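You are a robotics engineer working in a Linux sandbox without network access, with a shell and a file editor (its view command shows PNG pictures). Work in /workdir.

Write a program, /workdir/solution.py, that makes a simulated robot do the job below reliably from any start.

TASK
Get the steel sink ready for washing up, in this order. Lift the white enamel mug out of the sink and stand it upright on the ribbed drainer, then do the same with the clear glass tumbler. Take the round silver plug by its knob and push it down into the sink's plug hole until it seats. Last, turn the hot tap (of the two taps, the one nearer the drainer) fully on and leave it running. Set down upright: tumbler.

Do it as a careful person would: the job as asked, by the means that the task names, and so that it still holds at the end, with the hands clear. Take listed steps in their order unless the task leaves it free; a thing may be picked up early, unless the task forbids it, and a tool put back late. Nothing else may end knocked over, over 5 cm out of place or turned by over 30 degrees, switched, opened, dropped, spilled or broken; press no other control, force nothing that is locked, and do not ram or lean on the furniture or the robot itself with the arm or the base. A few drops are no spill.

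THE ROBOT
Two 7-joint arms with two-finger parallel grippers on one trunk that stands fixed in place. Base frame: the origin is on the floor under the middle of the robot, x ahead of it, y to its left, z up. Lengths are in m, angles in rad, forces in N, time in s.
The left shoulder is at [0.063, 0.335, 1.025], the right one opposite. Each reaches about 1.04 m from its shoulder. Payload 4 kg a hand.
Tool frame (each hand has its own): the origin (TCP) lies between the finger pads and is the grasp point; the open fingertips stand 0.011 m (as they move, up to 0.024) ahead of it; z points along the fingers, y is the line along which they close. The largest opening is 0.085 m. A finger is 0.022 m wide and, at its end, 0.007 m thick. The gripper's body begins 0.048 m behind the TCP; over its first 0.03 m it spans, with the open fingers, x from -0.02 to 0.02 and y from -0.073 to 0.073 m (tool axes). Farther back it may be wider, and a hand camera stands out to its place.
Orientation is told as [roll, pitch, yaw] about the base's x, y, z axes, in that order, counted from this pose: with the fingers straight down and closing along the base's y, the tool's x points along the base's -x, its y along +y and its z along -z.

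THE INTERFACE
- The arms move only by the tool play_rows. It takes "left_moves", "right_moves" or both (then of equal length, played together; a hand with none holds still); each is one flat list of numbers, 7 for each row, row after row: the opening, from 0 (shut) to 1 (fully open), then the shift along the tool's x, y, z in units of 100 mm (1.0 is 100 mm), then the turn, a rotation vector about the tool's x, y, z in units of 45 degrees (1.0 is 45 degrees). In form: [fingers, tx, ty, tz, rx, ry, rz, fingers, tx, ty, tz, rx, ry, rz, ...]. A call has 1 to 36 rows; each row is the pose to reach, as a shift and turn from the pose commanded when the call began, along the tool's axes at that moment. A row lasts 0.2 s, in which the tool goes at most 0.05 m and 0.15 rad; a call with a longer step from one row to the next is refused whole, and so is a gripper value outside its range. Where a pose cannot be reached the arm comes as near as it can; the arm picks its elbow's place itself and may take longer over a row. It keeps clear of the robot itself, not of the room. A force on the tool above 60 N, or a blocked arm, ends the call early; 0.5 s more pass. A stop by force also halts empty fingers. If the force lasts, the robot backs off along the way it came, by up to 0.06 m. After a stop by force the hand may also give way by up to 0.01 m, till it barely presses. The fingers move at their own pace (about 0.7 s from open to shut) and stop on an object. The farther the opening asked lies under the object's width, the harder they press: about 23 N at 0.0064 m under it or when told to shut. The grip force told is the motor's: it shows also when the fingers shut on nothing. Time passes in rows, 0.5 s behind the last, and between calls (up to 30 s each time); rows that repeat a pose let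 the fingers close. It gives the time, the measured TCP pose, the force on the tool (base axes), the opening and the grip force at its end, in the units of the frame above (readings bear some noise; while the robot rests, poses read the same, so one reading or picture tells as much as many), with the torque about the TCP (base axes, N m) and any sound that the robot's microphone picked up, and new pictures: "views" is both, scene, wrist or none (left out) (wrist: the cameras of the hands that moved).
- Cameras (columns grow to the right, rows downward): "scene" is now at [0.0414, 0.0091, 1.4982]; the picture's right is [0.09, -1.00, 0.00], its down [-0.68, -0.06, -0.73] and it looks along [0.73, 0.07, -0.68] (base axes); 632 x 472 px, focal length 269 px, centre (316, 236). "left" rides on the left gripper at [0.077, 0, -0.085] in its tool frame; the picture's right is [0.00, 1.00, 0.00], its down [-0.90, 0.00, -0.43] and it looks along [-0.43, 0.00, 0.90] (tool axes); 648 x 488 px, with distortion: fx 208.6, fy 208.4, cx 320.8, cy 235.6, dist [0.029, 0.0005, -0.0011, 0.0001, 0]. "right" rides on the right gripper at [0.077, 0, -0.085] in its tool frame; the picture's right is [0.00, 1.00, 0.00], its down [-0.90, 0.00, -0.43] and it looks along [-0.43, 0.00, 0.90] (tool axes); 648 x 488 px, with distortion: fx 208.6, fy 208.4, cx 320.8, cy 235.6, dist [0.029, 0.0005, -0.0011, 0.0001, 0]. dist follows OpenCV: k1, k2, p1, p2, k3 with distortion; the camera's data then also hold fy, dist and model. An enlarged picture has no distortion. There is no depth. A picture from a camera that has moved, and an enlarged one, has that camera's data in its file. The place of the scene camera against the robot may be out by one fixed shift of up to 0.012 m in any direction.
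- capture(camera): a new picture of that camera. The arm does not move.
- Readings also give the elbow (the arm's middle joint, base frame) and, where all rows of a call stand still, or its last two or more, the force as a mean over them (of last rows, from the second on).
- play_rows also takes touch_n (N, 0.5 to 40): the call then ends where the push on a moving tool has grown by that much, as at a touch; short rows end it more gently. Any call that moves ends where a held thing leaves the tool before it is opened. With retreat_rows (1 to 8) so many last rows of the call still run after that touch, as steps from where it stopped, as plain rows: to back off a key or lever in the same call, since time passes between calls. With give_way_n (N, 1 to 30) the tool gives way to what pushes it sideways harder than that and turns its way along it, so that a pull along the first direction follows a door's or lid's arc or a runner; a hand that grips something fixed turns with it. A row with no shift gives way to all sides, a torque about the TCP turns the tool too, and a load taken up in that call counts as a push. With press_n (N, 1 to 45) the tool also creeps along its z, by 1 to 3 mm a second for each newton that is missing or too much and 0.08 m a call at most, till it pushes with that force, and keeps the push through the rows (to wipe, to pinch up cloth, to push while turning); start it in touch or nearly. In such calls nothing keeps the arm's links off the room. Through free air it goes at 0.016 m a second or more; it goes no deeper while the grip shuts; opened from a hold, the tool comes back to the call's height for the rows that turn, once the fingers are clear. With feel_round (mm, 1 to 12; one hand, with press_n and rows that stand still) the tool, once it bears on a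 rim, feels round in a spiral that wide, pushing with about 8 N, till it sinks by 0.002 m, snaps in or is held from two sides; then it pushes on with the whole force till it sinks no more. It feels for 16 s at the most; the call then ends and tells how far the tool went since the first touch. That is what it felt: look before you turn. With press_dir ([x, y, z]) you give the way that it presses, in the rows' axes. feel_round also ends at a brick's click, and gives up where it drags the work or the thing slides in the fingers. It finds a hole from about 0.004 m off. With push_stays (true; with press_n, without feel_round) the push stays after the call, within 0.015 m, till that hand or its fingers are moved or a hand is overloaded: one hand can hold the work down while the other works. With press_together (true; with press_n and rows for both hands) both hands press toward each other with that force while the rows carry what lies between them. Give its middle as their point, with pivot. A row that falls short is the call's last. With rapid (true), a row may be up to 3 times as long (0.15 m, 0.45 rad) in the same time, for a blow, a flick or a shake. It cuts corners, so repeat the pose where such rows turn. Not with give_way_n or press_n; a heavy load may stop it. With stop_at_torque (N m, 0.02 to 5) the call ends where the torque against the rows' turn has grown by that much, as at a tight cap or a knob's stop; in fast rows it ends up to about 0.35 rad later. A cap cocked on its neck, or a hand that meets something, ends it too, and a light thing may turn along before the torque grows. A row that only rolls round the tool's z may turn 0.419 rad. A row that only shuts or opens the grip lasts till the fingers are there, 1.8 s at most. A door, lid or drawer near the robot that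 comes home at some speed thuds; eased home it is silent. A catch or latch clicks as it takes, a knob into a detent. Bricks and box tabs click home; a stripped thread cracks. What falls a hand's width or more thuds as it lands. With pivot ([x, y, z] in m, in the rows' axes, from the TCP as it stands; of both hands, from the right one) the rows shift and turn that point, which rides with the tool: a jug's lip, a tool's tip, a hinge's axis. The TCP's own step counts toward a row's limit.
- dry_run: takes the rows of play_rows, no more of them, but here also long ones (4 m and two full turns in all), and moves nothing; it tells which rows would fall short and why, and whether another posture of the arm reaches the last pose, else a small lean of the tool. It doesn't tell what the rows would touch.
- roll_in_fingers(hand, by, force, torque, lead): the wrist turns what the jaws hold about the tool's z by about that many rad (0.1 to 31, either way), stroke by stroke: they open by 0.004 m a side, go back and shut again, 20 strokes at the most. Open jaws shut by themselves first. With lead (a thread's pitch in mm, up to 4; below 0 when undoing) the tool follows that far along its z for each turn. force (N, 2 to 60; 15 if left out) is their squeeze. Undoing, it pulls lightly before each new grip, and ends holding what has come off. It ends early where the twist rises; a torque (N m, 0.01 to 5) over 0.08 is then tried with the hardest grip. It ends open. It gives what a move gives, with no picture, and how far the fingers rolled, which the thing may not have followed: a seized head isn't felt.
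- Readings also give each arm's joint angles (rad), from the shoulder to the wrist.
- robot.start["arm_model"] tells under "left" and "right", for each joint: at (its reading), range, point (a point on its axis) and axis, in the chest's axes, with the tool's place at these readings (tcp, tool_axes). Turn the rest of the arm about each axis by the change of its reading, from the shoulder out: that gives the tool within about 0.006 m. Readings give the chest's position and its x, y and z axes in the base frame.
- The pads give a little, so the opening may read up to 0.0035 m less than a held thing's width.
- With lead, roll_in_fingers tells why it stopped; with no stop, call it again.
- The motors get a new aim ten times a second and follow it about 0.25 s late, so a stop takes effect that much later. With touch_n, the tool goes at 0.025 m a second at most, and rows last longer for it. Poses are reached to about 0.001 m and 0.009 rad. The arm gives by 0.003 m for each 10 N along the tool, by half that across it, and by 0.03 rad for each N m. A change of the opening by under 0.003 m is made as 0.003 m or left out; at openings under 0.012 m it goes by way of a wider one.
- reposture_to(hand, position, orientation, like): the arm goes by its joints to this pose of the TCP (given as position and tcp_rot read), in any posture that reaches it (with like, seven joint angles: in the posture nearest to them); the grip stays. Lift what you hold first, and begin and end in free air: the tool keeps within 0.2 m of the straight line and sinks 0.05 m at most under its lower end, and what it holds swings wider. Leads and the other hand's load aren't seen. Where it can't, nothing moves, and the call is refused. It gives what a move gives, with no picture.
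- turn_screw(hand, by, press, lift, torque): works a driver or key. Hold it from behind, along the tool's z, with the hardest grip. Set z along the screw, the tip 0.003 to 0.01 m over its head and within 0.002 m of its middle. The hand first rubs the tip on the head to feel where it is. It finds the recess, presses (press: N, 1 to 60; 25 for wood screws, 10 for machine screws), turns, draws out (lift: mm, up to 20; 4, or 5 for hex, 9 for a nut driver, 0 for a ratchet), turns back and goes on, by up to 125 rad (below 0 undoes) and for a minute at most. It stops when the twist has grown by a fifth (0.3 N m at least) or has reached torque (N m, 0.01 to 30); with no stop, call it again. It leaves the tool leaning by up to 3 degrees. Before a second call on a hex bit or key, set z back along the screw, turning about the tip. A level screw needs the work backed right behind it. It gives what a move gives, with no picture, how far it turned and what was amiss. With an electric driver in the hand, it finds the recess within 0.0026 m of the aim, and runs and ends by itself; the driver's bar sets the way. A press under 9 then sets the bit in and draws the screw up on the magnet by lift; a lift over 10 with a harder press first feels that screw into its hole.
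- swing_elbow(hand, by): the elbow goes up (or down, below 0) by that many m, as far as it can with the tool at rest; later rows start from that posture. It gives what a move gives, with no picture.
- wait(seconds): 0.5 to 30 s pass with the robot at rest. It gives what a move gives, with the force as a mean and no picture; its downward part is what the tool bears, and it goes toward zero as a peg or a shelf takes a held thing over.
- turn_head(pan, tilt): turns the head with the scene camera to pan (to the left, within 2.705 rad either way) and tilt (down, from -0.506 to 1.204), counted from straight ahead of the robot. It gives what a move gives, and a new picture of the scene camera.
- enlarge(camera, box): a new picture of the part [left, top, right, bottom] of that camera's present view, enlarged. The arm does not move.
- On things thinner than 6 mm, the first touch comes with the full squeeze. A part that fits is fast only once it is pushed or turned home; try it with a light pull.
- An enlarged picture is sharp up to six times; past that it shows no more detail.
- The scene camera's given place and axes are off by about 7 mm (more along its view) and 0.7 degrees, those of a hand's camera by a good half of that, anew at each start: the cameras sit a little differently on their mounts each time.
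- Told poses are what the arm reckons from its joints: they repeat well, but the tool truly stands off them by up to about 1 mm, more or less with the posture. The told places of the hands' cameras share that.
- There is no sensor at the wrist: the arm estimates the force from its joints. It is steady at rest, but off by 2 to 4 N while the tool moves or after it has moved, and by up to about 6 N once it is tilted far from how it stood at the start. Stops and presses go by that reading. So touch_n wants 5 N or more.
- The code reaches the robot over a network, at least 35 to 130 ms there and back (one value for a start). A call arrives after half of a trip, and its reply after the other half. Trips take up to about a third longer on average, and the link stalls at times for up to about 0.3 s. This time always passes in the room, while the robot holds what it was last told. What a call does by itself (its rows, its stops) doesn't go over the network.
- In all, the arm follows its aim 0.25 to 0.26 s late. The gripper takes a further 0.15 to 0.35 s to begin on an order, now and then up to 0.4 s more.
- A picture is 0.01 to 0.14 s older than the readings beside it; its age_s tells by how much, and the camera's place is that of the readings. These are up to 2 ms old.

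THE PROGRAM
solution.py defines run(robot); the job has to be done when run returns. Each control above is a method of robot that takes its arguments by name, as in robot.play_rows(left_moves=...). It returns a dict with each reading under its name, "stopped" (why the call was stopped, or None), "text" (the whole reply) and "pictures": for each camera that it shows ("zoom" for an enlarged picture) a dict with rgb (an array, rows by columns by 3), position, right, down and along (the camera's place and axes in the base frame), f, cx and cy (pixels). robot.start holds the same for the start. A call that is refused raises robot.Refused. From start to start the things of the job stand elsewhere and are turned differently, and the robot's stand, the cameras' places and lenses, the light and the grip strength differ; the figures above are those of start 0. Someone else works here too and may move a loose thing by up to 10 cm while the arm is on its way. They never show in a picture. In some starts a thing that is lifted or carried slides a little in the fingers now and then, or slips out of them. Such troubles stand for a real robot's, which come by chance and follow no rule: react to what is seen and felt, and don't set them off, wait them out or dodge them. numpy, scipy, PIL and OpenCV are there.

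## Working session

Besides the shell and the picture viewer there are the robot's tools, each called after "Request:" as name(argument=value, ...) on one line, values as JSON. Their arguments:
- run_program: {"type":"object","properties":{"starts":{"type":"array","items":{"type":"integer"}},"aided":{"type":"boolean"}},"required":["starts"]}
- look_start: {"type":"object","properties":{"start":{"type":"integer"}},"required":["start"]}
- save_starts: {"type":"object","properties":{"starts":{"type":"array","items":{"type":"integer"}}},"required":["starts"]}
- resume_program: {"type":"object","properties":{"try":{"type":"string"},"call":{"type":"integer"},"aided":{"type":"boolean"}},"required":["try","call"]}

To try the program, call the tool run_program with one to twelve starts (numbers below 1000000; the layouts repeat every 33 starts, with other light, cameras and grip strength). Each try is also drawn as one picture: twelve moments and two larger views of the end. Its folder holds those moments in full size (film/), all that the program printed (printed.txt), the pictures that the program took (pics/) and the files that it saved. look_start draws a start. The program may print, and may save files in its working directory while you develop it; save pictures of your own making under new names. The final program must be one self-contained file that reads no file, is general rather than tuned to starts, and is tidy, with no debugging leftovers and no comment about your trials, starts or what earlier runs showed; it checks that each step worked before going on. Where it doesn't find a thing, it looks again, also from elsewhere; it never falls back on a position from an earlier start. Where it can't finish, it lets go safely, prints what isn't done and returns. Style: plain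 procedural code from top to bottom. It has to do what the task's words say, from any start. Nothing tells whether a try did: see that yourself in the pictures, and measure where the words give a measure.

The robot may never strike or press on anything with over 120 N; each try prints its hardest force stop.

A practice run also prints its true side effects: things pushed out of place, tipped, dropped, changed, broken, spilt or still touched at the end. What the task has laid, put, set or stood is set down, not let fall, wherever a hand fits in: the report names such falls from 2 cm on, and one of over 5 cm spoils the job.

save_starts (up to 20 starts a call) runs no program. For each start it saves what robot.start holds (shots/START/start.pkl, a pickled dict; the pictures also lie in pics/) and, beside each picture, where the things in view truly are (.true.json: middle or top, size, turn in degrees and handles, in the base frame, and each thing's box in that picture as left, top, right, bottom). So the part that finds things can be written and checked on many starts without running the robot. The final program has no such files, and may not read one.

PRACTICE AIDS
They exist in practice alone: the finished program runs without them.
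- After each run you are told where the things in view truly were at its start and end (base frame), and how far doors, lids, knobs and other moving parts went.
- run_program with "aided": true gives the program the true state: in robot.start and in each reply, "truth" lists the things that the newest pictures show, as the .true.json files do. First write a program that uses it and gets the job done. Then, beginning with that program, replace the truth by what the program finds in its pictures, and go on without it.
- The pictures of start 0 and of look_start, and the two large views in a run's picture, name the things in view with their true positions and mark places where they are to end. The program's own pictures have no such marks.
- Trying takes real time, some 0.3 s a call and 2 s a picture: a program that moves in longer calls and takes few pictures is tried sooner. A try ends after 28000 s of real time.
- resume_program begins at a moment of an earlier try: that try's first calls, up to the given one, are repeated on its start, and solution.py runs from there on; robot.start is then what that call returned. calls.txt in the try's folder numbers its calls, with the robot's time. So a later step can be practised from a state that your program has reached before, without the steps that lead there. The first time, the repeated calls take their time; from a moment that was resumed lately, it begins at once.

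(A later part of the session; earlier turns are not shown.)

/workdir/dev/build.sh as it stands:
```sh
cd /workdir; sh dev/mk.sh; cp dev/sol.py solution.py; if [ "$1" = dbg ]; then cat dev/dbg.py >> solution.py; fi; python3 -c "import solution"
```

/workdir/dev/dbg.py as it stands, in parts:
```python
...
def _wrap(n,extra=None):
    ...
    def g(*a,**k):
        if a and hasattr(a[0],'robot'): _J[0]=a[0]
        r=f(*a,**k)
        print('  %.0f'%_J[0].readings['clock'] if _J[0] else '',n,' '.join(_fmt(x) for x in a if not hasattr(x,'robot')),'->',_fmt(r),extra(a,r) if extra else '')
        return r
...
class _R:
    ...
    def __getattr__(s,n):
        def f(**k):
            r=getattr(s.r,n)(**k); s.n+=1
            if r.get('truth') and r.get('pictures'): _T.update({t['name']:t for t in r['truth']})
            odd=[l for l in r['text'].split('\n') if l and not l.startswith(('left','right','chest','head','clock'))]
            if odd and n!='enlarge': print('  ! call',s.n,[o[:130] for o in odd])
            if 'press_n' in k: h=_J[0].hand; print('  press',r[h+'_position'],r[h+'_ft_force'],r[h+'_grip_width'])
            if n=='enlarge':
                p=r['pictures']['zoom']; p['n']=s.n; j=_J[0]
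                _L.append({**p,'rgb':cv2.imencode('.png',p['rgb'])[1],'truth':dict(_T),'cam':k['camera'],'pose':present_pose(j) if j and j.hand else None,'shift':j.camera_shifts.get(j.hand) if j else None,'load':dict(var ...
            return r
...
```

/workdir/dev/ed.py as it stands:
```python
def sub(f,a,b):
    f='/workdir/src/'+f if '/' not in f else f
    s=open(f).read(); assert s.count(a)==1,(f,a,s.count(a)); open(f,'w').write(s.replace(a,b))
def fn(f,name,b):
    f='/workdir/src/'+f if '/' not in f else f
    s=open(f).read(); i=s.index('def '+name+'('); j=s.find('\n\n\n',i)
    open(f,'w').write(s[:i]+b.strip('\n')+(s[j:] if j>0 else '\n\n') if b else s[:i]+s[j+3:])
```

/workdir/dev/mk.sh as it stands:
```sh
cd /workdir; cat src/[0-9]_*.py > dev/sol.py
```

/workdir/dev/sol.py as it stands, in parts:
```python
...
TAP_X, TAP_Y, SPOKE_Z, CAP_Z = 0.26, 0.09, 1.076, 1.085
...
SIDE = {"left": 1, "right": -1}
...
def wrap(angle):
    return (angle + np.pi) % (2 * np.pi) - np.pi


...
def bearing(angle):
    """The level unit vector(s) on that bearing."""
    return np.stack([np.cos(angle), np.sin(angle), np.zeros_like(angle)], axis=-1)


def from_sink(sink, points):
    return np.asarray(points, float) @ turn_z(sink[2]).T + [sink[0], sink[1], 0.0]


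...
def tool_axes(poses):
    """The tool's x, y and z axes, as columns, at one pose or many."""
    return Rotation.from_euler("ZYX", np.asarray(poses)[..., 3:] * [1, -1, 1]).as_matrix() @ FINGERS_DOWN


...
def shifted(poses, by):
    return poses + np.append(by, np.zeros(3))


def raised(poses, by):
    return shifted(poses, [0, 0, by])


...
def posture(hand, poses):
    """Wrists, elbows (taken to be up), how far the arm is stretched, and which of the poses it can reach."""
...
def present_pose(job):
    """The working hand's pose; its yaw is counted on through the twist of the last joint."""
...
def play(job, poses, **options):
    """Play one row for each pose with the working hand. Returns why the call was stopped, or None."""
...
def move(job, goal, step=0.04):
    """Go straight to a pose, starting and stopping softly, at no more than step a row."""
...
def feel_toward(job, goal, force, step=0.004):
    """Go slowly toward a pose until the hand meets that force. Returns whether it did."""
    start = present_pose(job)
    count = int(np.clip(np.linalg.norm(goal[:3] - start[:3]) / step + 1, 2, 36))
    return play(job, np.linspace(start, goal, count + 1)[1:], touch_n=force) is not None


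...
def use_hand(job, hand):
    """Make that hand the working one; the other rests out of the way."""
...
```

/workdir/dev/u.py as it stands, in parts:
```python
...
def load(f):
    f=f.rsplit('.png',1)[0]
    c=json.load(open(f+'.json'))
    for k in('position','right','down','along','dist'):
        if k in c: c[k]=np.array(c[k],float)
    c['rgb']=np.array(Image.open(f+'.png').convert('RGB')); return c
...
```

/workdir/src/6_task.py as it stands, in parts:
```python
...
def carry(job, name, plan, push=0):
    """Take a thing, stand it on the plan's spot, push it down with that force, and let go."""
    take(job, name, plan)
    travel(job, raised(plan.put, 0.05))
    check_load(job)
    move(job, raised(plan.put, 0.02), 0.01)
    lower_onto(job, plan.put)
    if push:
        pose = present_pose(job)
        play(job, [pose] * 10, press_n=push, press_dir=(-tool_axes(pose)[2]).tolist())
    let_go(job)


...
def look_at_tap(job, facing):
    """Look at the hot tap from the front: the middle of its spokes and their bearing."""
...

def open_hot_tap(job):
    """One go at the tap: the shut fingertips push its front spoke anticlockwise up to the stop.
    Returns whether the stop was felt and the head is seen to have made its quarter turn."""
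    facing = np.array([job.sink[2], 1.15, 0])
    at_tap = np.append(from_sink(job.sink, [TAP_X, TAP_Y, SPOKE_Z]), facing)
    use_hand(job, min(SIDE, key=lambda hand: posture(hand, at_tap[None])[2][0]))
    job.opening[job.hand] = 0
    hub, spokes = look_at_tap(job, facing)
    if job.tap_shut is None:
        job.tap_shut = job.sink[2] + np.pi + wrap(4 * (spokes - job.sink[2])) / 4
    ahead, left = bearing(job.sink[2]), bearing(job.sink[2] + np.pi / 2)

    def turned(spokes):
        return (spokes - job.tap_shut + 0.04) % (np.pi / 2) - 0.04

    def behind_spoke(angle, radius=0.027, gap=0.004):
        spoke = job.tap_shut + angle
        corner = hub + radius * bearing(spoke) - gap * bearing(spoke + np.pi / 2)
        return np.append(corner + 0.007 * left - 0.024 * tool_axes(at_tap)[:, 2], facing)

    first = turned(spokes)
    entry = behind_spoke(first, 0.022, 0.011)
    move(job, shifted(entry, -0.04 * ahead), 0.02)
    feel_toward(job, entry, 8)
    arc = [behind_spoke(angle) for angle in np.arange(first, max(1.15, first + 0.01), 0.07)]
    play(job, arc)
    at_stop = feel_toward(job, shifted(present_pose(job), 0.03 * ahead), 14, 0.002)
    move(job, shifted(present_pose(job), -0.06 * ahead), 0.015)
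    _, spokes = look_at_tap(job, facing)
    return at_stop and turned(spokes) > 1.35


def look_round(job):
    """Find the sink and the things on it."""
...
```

```bash
cd /workdir && sed -n '14,200p' runs/015_start0/printed.txt | grep -v -e vessel_kind -e 'inspect' | sed -e 's/\[-0.002  1.15   0.   \]//; s/the force on the tool changed by.*//' | cut -c1-230 | head -90
```

```text
Done: find the sink
  70 locate pic#36 mug [ 0.7943 -0.2677  0.617 ] 0.03 -> (0.8472, [ 0.794  -0.2674  0.617 ]) ERR [ 1.9 -2.1  0. ] tilt 0 yaw -101.0
  70 plan_carry mug [ 0.794  -0.2674  0.617 ] arr(38, 3) arr(38,) 0.6 -> {cost=1.302 hand=right held=[-0.0177  0.041   0.0573] take=[ 0.7869 -0.227   0.677   0.1745  0.3     0.    ] put=[0.5269 0.2036 0.955  1.0472 0.3    0.    ] 
  70 plan_carry mug [ 0.6017 -0.167   0.617 ] arr(38, 3) arr(38,) 0.6 -> {cost=0.1649 hand=left held=[0.    0.041 0.06 ] take=[ 0.5754 -0.1356  0.677   0.6981  0.      0.    ] put=[0.5889 0.5016 0.955  0.3491 0.     0.    ] spot=[
  70 plan_carry mug [ 0.6019 -0.077   0.617 ] arr(38, 3) arr(38,) 0.6 -> {cost=0.08078 hand=left held=[ 0.    -0.041  0.06 ] take=[ 0.5755 -0.1084  0.677  -0.6981  0.      0.    ] put=[ 0.643   0.4219  0.955  -0.      0.      0.  
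  70 plan_carry mug [ 0.6815 -0.2671  0.617 ] arr(38, 3) arr(38,) 0.6 -> {cost=0.7993 hand=left held=[-0.0339  0.041   0.0495] take=[ 0.7079 -0.2357  0.677  -0.6981  0.6     0.    ] put=[0.8428 0.4235 0.955  0.     0.6    0.    ] 
  70 plan_carry mug [ 0.6817 -0.1671  0.617 ] arr(38, 3) arr(38,) 0.6 -> {cost=0.4811 hand=left held=[-0.0177  0.041   0.0573] take=[ 0.6957 -0.1286  0.677  -0.3491  0.3     0.    ] put=[0.5889 0.5016 0.955  0.3491 0.3    0.    ] 
  70 plan_carry mug [ 0.6819 -0.0771  0.617 ] arr(38, 3) arr(38,) 0.6 -> {cost=0.2637 hand=left held=[-0.009  -0.041   0.0593] take=[ 0.6555 -0.1085  0.677  -0.6981  0.15    0.    ] put=[0.683  0.4219 0.955  0.     0.15   0.    ] 
  70 plan_carry mug [0.5424 0.1631 0.895 ] arr(38, 3) arr(38,) 0.6 -> {cost=0.07393 hand=left held=[ 0.    -0.041  0.06 ] take=[ 0.5283  0.1246  0.955  -0.3491  0.      0.    ] put=[ 0.643   0.4219  0.955  -0.      0.      0.    ]
  70 plan_carry mug [ 0.794  -0.2674  0.617 ] arr(6, 3) [0.1649 0.0808 0.7993 0.4811 0.2637 0.0739] -> {cost=0.2402 hand=right held=[ 0.    -0.041  0.06 ] take=[ 0.753  -0.2674  0.677  -1.5708  0.      0.    ] put=[ 0.6159 -0.1155
  74 locate pic#38 mug [ 0.794  -0.2674  0.617 ] 0.02 -> (0.8033, [ 0.794  -0.2679  0.617 ]) ERR [ 1.9 -2.6  0. ] tilt 0 yaw -101.0
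  76 locate pic#40 mug [ 0.794  -0.2679  0.617 ] 0.02 -> (0.8234, [ 0.792  -0.2684  0.617 ]) ERR [-0.1 -3.1  0. ] tilt 0 yaw -101.0
  79 feel_toward [ 0.751  -0.2684  0.677  -1.5708  0.      0.    ] 7 0.005 -> False at [ 0.7517 -0.2683  0.6763 -1.5726  0.007   0.007 ] F [-1.2 -0.9  1.2] w 0.0444 el 1.1188
  81 set_fingers 0 -> None at [ 0.7523 -0.2683  0.6777 -1.5726  0.007   0.011 ] F [-0.7 -0.3  2.3] w 0.006 el 1.1201
  83 locate pic#44 mug [ 0.7918 -0.2692  0.6562] 0.015 -> (0.594, [ 0.7899 -0.2718  0.6562]) ERR [ 0.3 -4.4  1.2] tilt 2 yaw -103.0
  89 locate pic#46 mug [ 0.6006 -0.0768  0.6675] 0.015 -> (0.4889, [ 0.6037 -0.079   0.6675]) ERR [ 3.6 -0.1  0.5] tilt 1 yaw 7.0
  ! call 48 ["stopped in row 10 (right hand): 
  93 feel_toward [ 0.6159 -0.1155  0.662   0.3491  0.      0.    ] 6 0.003 -> True at [ 0.6167 -0.1159  0.6781  0.3526  0.004   0.005 ] F [ 1.2 -1.1  0.6] w 0.006 el 1.211
  94 set_fingers 0.038 -> None at [ 0.6167 -0.1158  0.6782  0.3526  0.004   0.004 ] F [ 1.2 -1.3  1. ] w 0.0379 el 1.211
  96 feel_toward [ 0.6167 -0.1159  0.7081  0.3526  0.004   0.005 ] 20 0.005 -> False at [ 0.6164 -0.116   0.7076  0.3526  0.004   0.004 ] F [ 1.4  0.  -1.4] w 0.0379 el 1.2311
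  101 set_fingers 0.085 -> None at [ 0.5259 -0.0761  0.8619 -0.0056 -0.005  -0.003 ] F [ 2.  -0.8  0.7] w 0.0853 el 1.346
  101 locate pic#54 mug [ 0.6027 -0.077   0.617 ] 0.03 -> (0.8937, [ 0.6051 -0.0805  0.617 ]) ERR [ 2.9 -1.3  0. ] tilt 0 yaw 8.0
  102 set_fingers 0.085 -> None at [ 0.5259 -0.0761  0.8619 -0.0056 -0.005  -0.003 ] F [ 2.2 -0.7  0.6] w 0.0853 el 1.346
  104 locate pic#57 mug [ 0.6051 -0.0805  0.617 ] 0.03 -> (0.8732, [ 0.6054 -0.0799  0.617 ]) ERR [ 3.2 -0.7  0. ] tilt 0 yaw 8.0
  104 plan_carry mug [ 0.6054 -0.0799  0.617 ] arr(38, 3) arr(38,) 0.6 -> {cost=0.08077 hand=left held=[ 0.    -0.041  0.06 ] take=[ 0.579  -0.1113  0.677  -0.6981  0.      0.    ] put=[ 0.643   0.4219  0.955  -0.      0.      0. 
  119 locate pic#63 mug [ 0.6054 -0.0799  0.617 ] 0.02 -> (0.08839, [ 0.583  -0.0655  0.617 ]) ERR [-87.3 -22.5   0. ] tilt 0 yaw 11.0
Trying again: the mug is no longer where it was.
  120 set_fingers 0.044 -> None at [ 0.579  -0.1119  0.7575 -0.6986  0.005   0.002 ] F [0.5 0.3 0.8] w 0.0444 el 1.1859
  124 set_fingers 0.085 -> None at [ 0.5283 -0.0789  0.8619 -0.0056 -0.      0.    ] F [ 0.5 -0.2  0. ] w 0.0848 el 1.2839
  124 locate pic#67 mug [ 0.6054 -0.0799  0.617 ] 0.03 -> (0.2304, [ 0.5956 -0.0469  0.617 ]) ERR [-83.7  -8.9   0. ] tilt 0 yaw 11.0
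  143 locate pic#76 mug [ 0.6849 -0.04    0.617 ] 0.03 -> (0.866, [ 0.6826 -0.038   0.617 ]) ERR [3.3 0.1 0. ] tilt 0 yaw 11.0
  143 plan_carry mug [ 0.6826 -0.038   0.617 ] arr(38, 3) arr(38,) 0.6 -> {cost=0.1497 hand=left held=[ 0.    -0.041  0.06 ] take=[ 0.6422 -0.0451  0.677  -1.3963  0.      0.    ] put=[ 0.643   0.4219  0.955  -0.      0.      0.  
  162 locate pic#83 mug [ 0.6826 -0.038   0.617 ] 0.02 -> (0.8431, [ 0.6797 -0.0402  0.617 ]) ERR [ 0.4 -2.1  0. ] tilt 0 yaw 11.0
  163 locate pic#85 mug [ 0.6797 -0.0402  0.617 ] 0.02 -> (0.8714, [ 0.679  -0.0405  0.617 ]) ERR [-0.3 -2.4  0. ] tilt 0 yaw 11.0
  166 feel_toward [ 0.6386 -0.0476  0.677  -1.3963  0.      0.    ] 7 0.005 -> False at [ 0.6385 -0.0479  0.6771 -1.3946  0.006   0.    ] F [1.3 0.9 1.2] w 0.0448 el 1.126
  168 set_fingers 0 -> None at [ 0.6381 -0.0481  0.6783 -1.3946  0.007   0.003 ] F [-0.1  0.8  2.3] w 0.006 el 1.129
  170 locate pic#89 mug [ 0.6788 -0.0402  0.656 ] 0.015 -> (0.5824, [ 0.6769 -0.0428  0.656 ]) ERR [ 0.8 -2.5  1. ] tilt 2 yaw 8.0
  180 locate pic#93 mug [0.6427 0.4629 0.9435] 0.015 -> (0.4891, [0.6451 0.4598 0.9435]) ERR [2.7 0.8 1.5] tilt 2 yaw 88.0
  ! call 95 ["stopped in row 10 (left hand): 
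  184 feel_toward [ 0.643   0.4219  0.94   -0.      0.      0.    ] 6 0.003 -> True at [ 0.6437  0.4215  0.9566  0.0004 -0.002   0.005 ] F [-0.6  0.5  1.5] w 0.006 el 1.328
  185 set_fingers 0.038 -> None at [ 0.6437  0.4214  0.9566  0.0004 -0.002   0.005 ] F [-0.3  0.7  1.1] w 0.0379 el 1.328
  187 feel_toward [ 0.6437  0.4215  0.9866  0.0004 -0.002   0.005 ] 20 0.005 -> False at [ 0.6427  0.422   0.9864 -0.0006 -0.      0.005 ] F [0.6 0.5 0.3] w 0.0379 el 1.3342
  192 set_fingers 0.085 -> None at [ 0.5671  0.4636  1.1399 -0.0016 -0.003  -0.003 ] F [ 1.2  0.4 -0.9] w 0.0853 el 1.3811
  192 locate pic#101 mug [0.6436 0.4627 0.895 ] 0.03 -> (0.8156, [0.6458 0.4601 0.895 ]) ERR [2.  1.1 0. ] tilt 0 yaw 89.0
Done: stand the mug on the drainer
  204 locate pic#106 tumbler [ 0.5872 -0.3787  0.617 ] 0.03 -> (0.8414, [ 0.5897 -0.3773  0.617 ]) ERR [ 3.7 -2.3  0. ] tilt 0 yaw -20.0
  204 plan_carry tumbler [ 0.5897 -0.3773  0.617 ] arr(19, 3) arr(19,) 0.6 -> {cost=0.8704 hand=right held=[-0.0213  0.037   0.0688] take=[ 0.6082 -0.3452  0.689  -0.5236  0.3     0.    ] put=[0.5304 0.2016 0.967  1.0472 0.3    0.
  206 locate pic#108 tumbler [ 0.5897 -0.3773  0.617 ] 0.02 -> (0.7488, [ 0.5878 -0.3758  0.617 ]) ERR [ 1.8 -0.8  0. ] tilt 0 yaw -20.0
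  208 locate pic#110 tumbler [ 0.5878 -0.3758  0.617 ] 0.02 -> (0.6628, [ 0.5878 -0.3758  0.617 ]) ERR [ 1.8 -0.8  0. ] tilt 0 yaw -20.0
  210 feel_toward [ 0.6063 -0.3437  0.689  -0.5236  0.3     0.    ] 7 0.005 -> False at [ 0.607  -0.3436  0.6897 -0.5216  0.297  -0.003 ] F [ 0.3 -1.1  0.2] w 0.044 el 1.2662
  212 set_fingers 0 -> None at [ 0.6081 -0.3432  0.6909 -0.5196  0.3    -0.005 ] F [-0.8 -0.3  3.4] w 0.0071 el 1.2669
  214 locate pic#114 tumbler [ 0.5867 -0.3763  0.6555] 0.015 -> (0.5478, [ 0.5886 -0.3729  0.6555]) ERR [-0.4  1.1  1.5] tilt 3 yaw -17.0
  222 locate pic#117 tumbler [0.5621 0.1828 0.9441] 0.015 -> (0.6795, [0.5599 0.1834 0.9441]) ERR [-1.1 -3.6  2.1] tilt 5 yaw 74.0
  ! call 119 ["stopped in row 9 (right hand): 
  227 feel_toward [0.5304 0.2016 0.952  1.0472 0.3    0.    ] 6 0.003 -> True at [ 0.5302  0.2021  0.9708  1.0476  0.299  -0.01  ] F [ 0.2 -0.9 -1.1] w 0.006 el 1.3071
  228 set_fingers 0.038 -> None at [ 0.5303  0.2021  0.971   1.0546  0.295  -0.002 ] F [0.7 0.3 1.2] w 0.0379 el 1.3048
  230 feel_toward [ 0.5302  0.2021  1.0008  1.0476  0.299  -0.01  ] 20 0.005 -> False at [ 0.5299  0.2017  1.0007  1.0466  0.302  -0.01  ] F [-1.1 -1.2 -0.8] w 0.0379 el 1.311
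  235 set_fingers 0.085 -> None at [ 0.5204  0.1186  1.1329  0.5216  0.3    -0.004 ] F [-0.1 -0.7  0.8] w 0.0853 el 1.365
  235 locate pic#125 tumbler [0.5624 0.1834 0.895 ] 0.03 -> (0.9939, [0.5628 0.1899 0.895 ]) ERR [0.8 0.9 0. ] tilt 0 yaw 80.0
Done: stand the tumbler on the drainer
  239 locate pic#127 plug hole [ 0.7316 -0.2272  0.617 ] 0.04 -> (0.9897, [ 0.7307 -0.2284  0.617 ]) ERR [ 0.7 -0.4  0. ] tilt None yaw -90.0
  251 locate pic#132 plug [0.6708 0.2683 0.895 ] 0.03 -> (0.8344, [0.6713 0.2688 0.895 ]) ERR [ 3.3 -0.2  0.5] tilt 0 yaw -82.0
  251 plan_carry plug [0.6713 0.2688 0.895 ] [[ 0.7307 -0.2284  0.617 ]] [0.] 0.3 -> None 
  251 plan_carry plug [ 0.6013 -0.357   0.617 ] [[ 0.7307 -0.2284  0.617 ]] [0.] 0.3 -> {cost=0.06194 hand=right held=[-0.     0.     0.035] take=[ 0.6013 -0.357   0.652  -0.      0.      0.    ] put=[ 0.7307 -0.2284  0.652  -0.  
  251 plan_carry plug [ 0.6015 -0.267   0.617 ] [[ 0.7307 -0.2284  0.617 ]] [0.] 0.3 -> {cost=0.06766 hand=right held=[-0.     0.     0.035] take=[ 0.6015 -0.267   0.652   0.1745  0.      0.    ] put=[ 0.7307 -0.2284  0.652  -0.  
  251 plan_carry plug [ 0.6017 -0.167   0.617 ] [[ 0.7307 -0.2284  0.617 ]] [0.] 0.3 -> {cost=0.06425 hand=right held=[-0.     0.     0.035] take=[ 0.6017 -0.167   0.652   0.3491  0.      0.    ] put=[ 0.7307 -0.2284  0.652   0.34
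  251 plan_carry plug [ 0.6019 -0.077   0.617 ] [[ 0.7307 -0.2284  0.617 ]] [0.] 0.3 -> {cost=0.07131 hand=right held=[-0.     0.     0.035] take=[ 0.6019 -0.077   0.652   0.5236  0.      0.    ] put=[ 0.7307 -0.2284  0.652   0.34
  251 plan_carry plug [ 0.6813 -0.3571  0.617 ] [[ 0.7307 -0.2284  0.617 ]] [0.] 0.3 -> {cost=0.06164 hand=right held=[-0.     0.     0.035] take=[ 0.6813 -0.3571  0.652   0.      0.      0.    ] put=[ 0.7307 -0.2284  0.652  -0.  
  251 plan_carry plug [ 0.6815 -0.2671  0.617 ] [[ 0.7307 -0.2284  0.617 ]] [0.] 0.3 -> {cost=0.06865 hand=right held=[-0.     0.     0.035] take=[ 0.6815 -0.2671  0.652   0.1745  0.      0.    ] put=[ 0.7307 -0.2284  0.652  -0.  
  251 plan_carry plug [ 0.6817 -0.1671  0.617 ] [[ 0.7307 -0.2284  0.617 ]] [0.] 0.3 -> {cost=0.06649 hand=right held=[-0.     0.     0.035] take=[ 0.6817 -0.1671  0.652   0.3491  0.      0.    ] put=[ 0.7307 -0.2284  0.652   0.34
  251 plan_carry plug [ 0.6819 -0.0771  0.617 ] [[ 0.7307 -0.2284  0.617 ]] [0.] 0.3 -> {cost=0.06419 hand=right held=[-0.     0.     0.035] take=[ 0.6819 -0.0771  0.652   0.3491  0.      0.    ] put=[ 0.7307 -0.2284  0.652   0.34
  251 plan_carry plug [0.6713 0.2688 0.895 ] arr(8, 3) [0.0619 0.0677 0.0643 0.0713 0.0616 0.0686 0.0665 0.0642] -> {cost=0.09371 hand=left held=[-0.     0.     0.035] take=[ 0.6713  0.2688  0.93   -0.1745  0.      0.    ] put=[ 0
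  253 locate pic#134 plug [0.6713 0.2688 0.895 ] 0.02 -> (0.8218, [0.6701 0.2688 0.895 ]) ERR [ 2.1 -0.2  0.5] tilt 0 yaw -82.0
  255 locate pic#136 plug [0.6701 0.2688 0.895 ] 0.02 -> (0.7897, [0.6696 0.2683 0.895 ]) ERR [ 1.6 -0.7  0.5] tilt 0 yaw -82.0
  257 feel_toward [ 0.6696  0.2683  0.93   -0.1745  0.      0.    ] 7 0.005 -> False at [ 0.67    0.2686  0.9293 -0.1766  0.002  -0.004 ] F [ 0.9  0.2 -0.3] w 0.0444 el 1.31
  259 set_fingers 0 -> None at [ 0.6701  0.2686  0.9295 -0.1746  0.002  -0.005 ] F [ 1.4 -0.1 -0.2] w 0.02 el 1.31
  261 locate pic#140 plug [0.67   0.2685 0.9354] 0.015 -> (0.4635, [0.6691 0.2687 0.9354]) ERR [ 1.1 -0.3 -0.1] tilt 0 yaw -81.0
  271 locate pic#145 plug [ 0.6021 -0.0756  0.6673] 0.015 -> (0.4749, [ 0.6026 -0.0763  0.6673]) ERR [ 1.6 -1.3  3.8] tilt 0 yaw -112.0
  ! call 147 ["stopped in row 9 (left hand): 
  275 feel_toward [ 0.6019 -0.077   0.637  -0.6981  0.      0.    ] 6 0.003 -> True at [ 0.6019 -0.0779  0.6554 -0.6996 -0.004  -0.005 ] F [0.2 0.2 0.8] w 0.02 el 1.124
  277 set_fingers 0.038 -> None at [ 0.602  -0.0771  0.6552 -0.6996 -0.004  -0.003 ] F [0.5 0.1 0.8] w 0.0377 el 1.1251
  278 feel_toward [ 0.6019 -0.0779  0.6854 -0.6996 -0.004  -0.005 ] 20 0.005 -> False at [ 0.6023 -0.0779  0.6855 -0.6996 -0.004  -0.003 ] F [0.9 0.4 0.2] w 0.0377 el 1.1438
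  281 set_fingers 0.044 -> None at [ 0.6013 -0.0787  0.7351 -0.6996 -0.002  -0.003 ] F [ 0.4  0.6 -1.2] w 0.044 el 1.175
  285 set_fingers 0.085 -> None at [ 0.5649 -0.0761  0.809   0.0006  0.002   0.002 ] F [ 0.4  1.2 -1.6] w 0.0853 el 1.2399
  285 locate pic#154 plug [ 0.6018 -0.0771  0.617 ] 0.03 -> (1.08, [ 0.603  -0.0759  0.617 ]) ERR [3.  0.1 0.5] tilt 0 yaw -112.0
  285 plan_carry plug [ 0.603  -0.0759  0.617 ] [[ 0.7307 -0.2284  0.617 ]] [0.] 0.3 -> {cost=0.07126 hand=right held=[-0.     0.     0.035] take=[ 0.603  -0.0759  0.652   0.5236  0.      0.    ] put=[ 0.7307 -0.2284  0.652   0.34
  304 locate pic#161 plug [ 0.603  -0.0759  0.617 ] 0.02 -> (1.088, [ 0.6023 -0.0761  0.617 ]) ERR [ 2.3 -0.1  0.5] tilt 0 yaw -112.0
  305 locate pic#163 plug [ 0.6023 -0.0761  0.617 ] 0.02 -> (0.8889, [ 0.6023 -0.0761  0.617 ]) ERR [ 2.3 -0.1  0.5] tilt 0 yaw -112.0
  307 feel_toward [ 0.6023 -0.0761  0.652   0.5236  0.      0.    ] 7 0.005 -> False at [ 0.6026 -0.0757  0.6521  0.5236  0.002   0.    ] F [-0.9 -1.3  2.4] w 0.044 el 1.191
  309 set_fingers 0 -> None at [ 0.6026 -0.0757  0.6524  0.5236  0.002   0.    ] F [-0.7 -1.5  2.7] w 0.02 el 1.191
```

View /workdir/runs/015_start0/film.png

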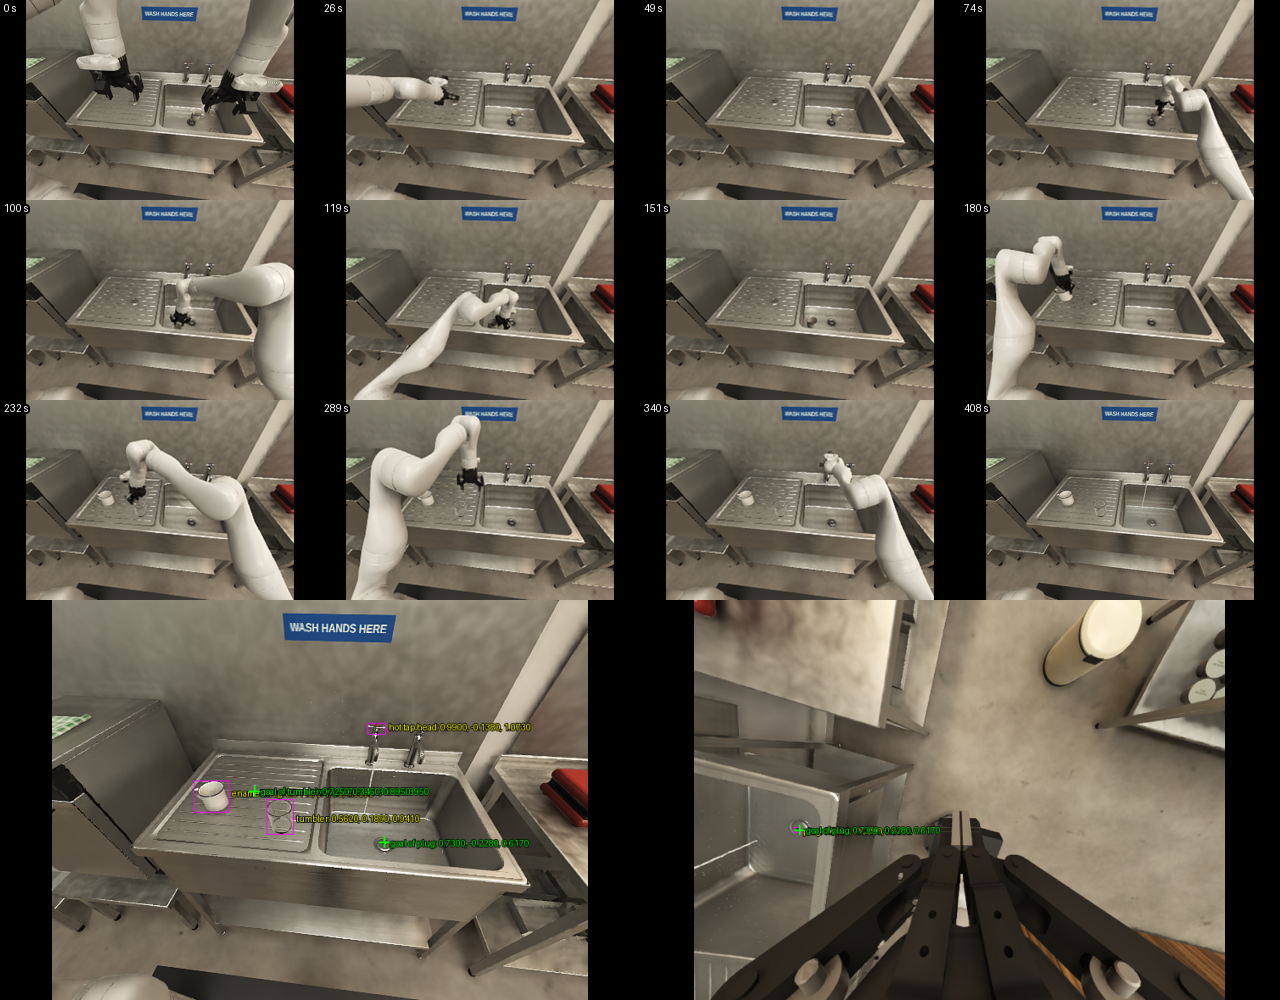

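```bash
cd /workdir && awk '$1>=310 && $1<=366 || /press/' runs/015_start0/printed.txt | grep -v -e vessel_kind -e 'inspect' -e '^Done' -e '^Try' | sed -e 's/\[-0.002  1.15   0.   \]//; s/the force on the tool changed by.*//' | cut -c1-200 | head -30; grep -n '! call' runs/015_start0/printed.txt | tail -7 | cut -c1-200; python3 - <<'EOF'
import json,glob
for t in json.load(open(glob.glob('shots/0/pics/*scene.true.json')[0])): print(t)
EOF
```

```text
  311 locate pic#167 plug [ 0.6021 -0.0763  0.6557] 0.015 -> (0.6038, [ 0.6023 -0.0751  0.6557]) ERR [2.3 0.9 5.2] tilt 0 yaw -114.0
  315 locate pic#169 plug [ 0.7315 -0.2269  0.6679] 0.015 -> (0.5765, [ 0.7319 -0.2264  0.6679]) ERR [2.9 0.6 5.4] tilt 0 yaw -124.0
  319 feel_toward [ 0.7307 -0.2284  0.637   0.3491  0.      0.    ] 6 0.003 -> True at [ 0.7312 -0.2288  0.6567  0.3436 -0.     -0.005 ] F [-0.3 -2.1  2.2] w 0.02 el 1.1261
  press [0.7334, -0.228, 0.6479] [-15.7, -4.5, 40.3] 0.0196
  324 set_fingers 0.038 -> None at [ 0.7336 -0.2293  0.6467  0.3436 -0.      0.    ] F [ 0.4 -2.3  1.7] w 0.0377 el 1.1161
  325 feel_toward [ 0.7334 -0.228   0.6779  0.3436  0.002  -0.002 ] 20 0.005 -> True at [ 0.733  -0.2281  0.6472  0.3436  0.005  -0.002 ] F [-1.6 -1.8  4.5] w 0.0316 el 1.1179
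  331 set_fingers 0.085 -> None at [ 0.656  -0.2293  0.8088 -0.0056 -0.      0.002 ] F [ 1.5 -2.   0. ] w 0.0853 el 1.2801
  331 locate pic#178 plug [ 0.7336 -0.2293  0.617 ] 0.03 -> (0.9912, [ 0.7312 -0.23    0.617 ]) ERR [ 2.2 -1.   0.5] tilt 0 yaw -124.0
  336 look_at_tap  -> ([ 0.9922 -0.139   1.076 ], 0) {'centre': [0.99, -0.138, 1.073], 'now': 0.0}
  340 feel_toward [ 0.9483 -0.1209  1.0858 -0.002   1.15    0.    ] 8 -> False at [ 0.9481 -0.1206  1.0851  0.0056  1.154  -0.005 ] F [-1.  -0.6 -1.9] w 0.0 el 1.272
  346 feel_toward [ 0.98   -0.1483  1.0878  0.0004  1.143   0.005 ] 14 0.002 -> True at [ 0.9572 -0.1492  1.0904 -0.0036  1.141   0.009 ] F [-1.3 -2.4 -0.5] w 0.0 el 1.2769
  349 look_at_tap  -> ([ 0.9923 -0.1394  1.076 ], 1.143) {'centre': [0.99, -0.138, 1.073], 'now': 65.4}
  351 set_fingers 0.044 -> None at [ 0.9014 -0.1375  1.1162 -0.0146  1.148   0.009 ] F [ 2.2 -0.8 -4.7] w 0.044 el 1.32
  352 look_at_tap  -> ([ 0.9916 -0.1393  1.076 ], 1.143) {'centre': [0.99, -0.138, 1.073], 'now': 65.4}
  356 feel_toward [ 0.9506 -0.1478  1.0858 -0.002   1.15    0.    ] 8 -> False at [ 0.95   -0.1478  1.0855 -0.0136  1.149   0.011 ] F [ 1.8 -1.4 -2.5] w 0.0 el 1.2801
  359 feel_toward [ 0.9841 -0.1541  1.0871 -0.0116  1.148   0.012 ] 14 0.002 -> True at [ 0.9556 -0.1528  1.0882 -0.0146  1.145   0.014 ] F [-2.6  0.3  0. ] w 0.0 el 1.278
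  362 look_at_tap  -> ([ 0.9921 -0.1392  1.076 ], 1.152) {'centre': [0.99, -0.138, 1.073], 'now': 65.9}
  363 set_fingers 0.044 -> None at [ 0.9015 -0.1374  1.1164 -0.0156  1.155   0.017 ] F [ 0.7 -0.3 -1.9] w 0.0448 el 1.3208
  365 look_at_tap  -> ([ 0.9922 -0.1387  1.076 ], 1.152) {'centre': [0.99, -0.138, 1.073], 'now': 65.9}
123:  ! call 171 ["stopped in row 9 (right hand): the force on the tool changed by as much as was asked; the commanded pose now lies on the row's lin"]
127:  ! call 174 ["stopped in row 2 (right hand): the force on the tool changed by as much as was asked; the commanded pose now lies on the row's lin"]
135:  ! call 185 ["stopped in row 8 (right hand): the force on the tool changed by as much as was asked; the commanded pose now lies on the row's lin"]
141:  ! call 195 ["stopped in row 5 (right hand): the force on the tool changed by as much as was asked; the commanded pose now lies on the row's lin"]
147:  ! call 205 ["stopped in row 5 (right hand): the force on the tool changed by as much as was asked; the commanded pose now lies on the row's lin"]
153:  ! call 215 ["stopped in row 7 (right hand): the force on the tool changed by as much as was asked; the commanded pose now lies on the row's lin"]
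159:  ! call 225 ["stopped in row 6 (right hand): the force on the tool changed by as much as was asked; the commanded pose now lies on the row's lin"]
time_s
things
```

```bash
cd /workdir/dev && python3 - <<'EOF'
from ed import *
sub('6_task.py','''    if push:
        pose = present_pose(job)
        play(job, [pose] * 10, press_n=push, press_dir=(-tool_axes(pose)[2]).tolist())
''','''    if push and not feel_toward(job, raised(present_pose(job), -0.05), push, 0.002):
        raise RuntimeError(f"the {name} gave no resistance")
''')
fn('6_task.py','open_hot_tap','''
def open_hot_tap(job):
    """One go at the tap: the shut fingertips push its front spoke anticlockwise up to the stop.
    Returns whether the stop was felt and the head is seen to have made its quarter turn."""
    facing = np.array([job.sink[2], 1.15, 0])
    at_tap = np.append(from_sink(job.sink, [TAP_X, TAP_Y, SPOKE_Z]), facing)
    use_hand(job, min(SIDE, key=lambda hand: posture(hand, at_tap[None])[2][0]))
    job.opening[job.hand] = 0
    hub, spokes = look_at_tap(job, facing)
    if job.tap_shut is None:
        job.tap_shut = job.sink[2] + np.pi + wrap(4 * (spokes - job.sink[2])) / 4
    ahead, left = bearing(job.sink[2]), bearing(job.sink[2] + np.pi / 2)

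    def turned():
        return (spokes - job.tap_shut + 0.04) % (np.pi / 2) - 0.04

    def behind_spoke(angle, gap):
        spoke = job.tap_shut + angle
        corner = hub + (0.025 + 0.007 * angle) * bearing(spoke) - gap * bearing(spoke + np.pi / 2)
        return np.append(corner + 0.007 * left - 0.024 * tool_axes(at_tap)[:, 2], facing)

    for force in (15, 25, 40):
        entry = behind_spoke(turned(), 0.011)
        move(job, shifted(entry, -0.04 * ahead), 0.02)
        feel_toward(job, entry, 8)
        play(job, [entry] + [behind_spoke(angle, 0.004) for angle in np.arange(turned(), 1.4, 0.06)])
        at_stop = feel_toward(job, shifted(present_pose(job), 0.03 * ahead), force, 0.002)
        move(job, shifted(present_pose(job), -0.06 * ahead), 0.015)
        hub, spokes = look_at_tap(job, facing)
        if at_stop and turned() > 1.44:
            return True
    return False
''')
sub('/workdir/dev/dbg.py',"""            if 'press_n' in k: h=_J[0].hand; print('  press',r[h+'_position'],r[h+'_ft_force'],r[h+'_grip_width'])
""","""            if n=='play_rows' and traceback.extract_stack()[-3].name=='open_hot_tap': h=_J[0].hand; print('  arc',r[h+'_position'],r[h+'_ft_force'])
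            if n=='play_rows' and _J[0].load: h=_J[0].hand; print('    carry',s.n,'%.0f'%r['clock'],r[h+'_position'],r[h+'_grip_width'],r[h+'_finger_force'])
""")
sub('/workdir/dev/dbg.py',"""        print('  %.0f'""","""        if n=='plan_carry' and a[2] is not a[0].things[a[1]].foot: return r
        print('  %.0f'""")
sub('/workdir/dev/dbg.py',"""if odd and n!='enlarge': print""","""odd=[o for o in odd if 'as much as was asked' not in o]
            if odd and n!='enlarge': print""")
sub('/workdir/dev/dbg.py',"o[:130]","o[:300]")
EOF
sh build.sh dbg
```

```text
(no output)
```

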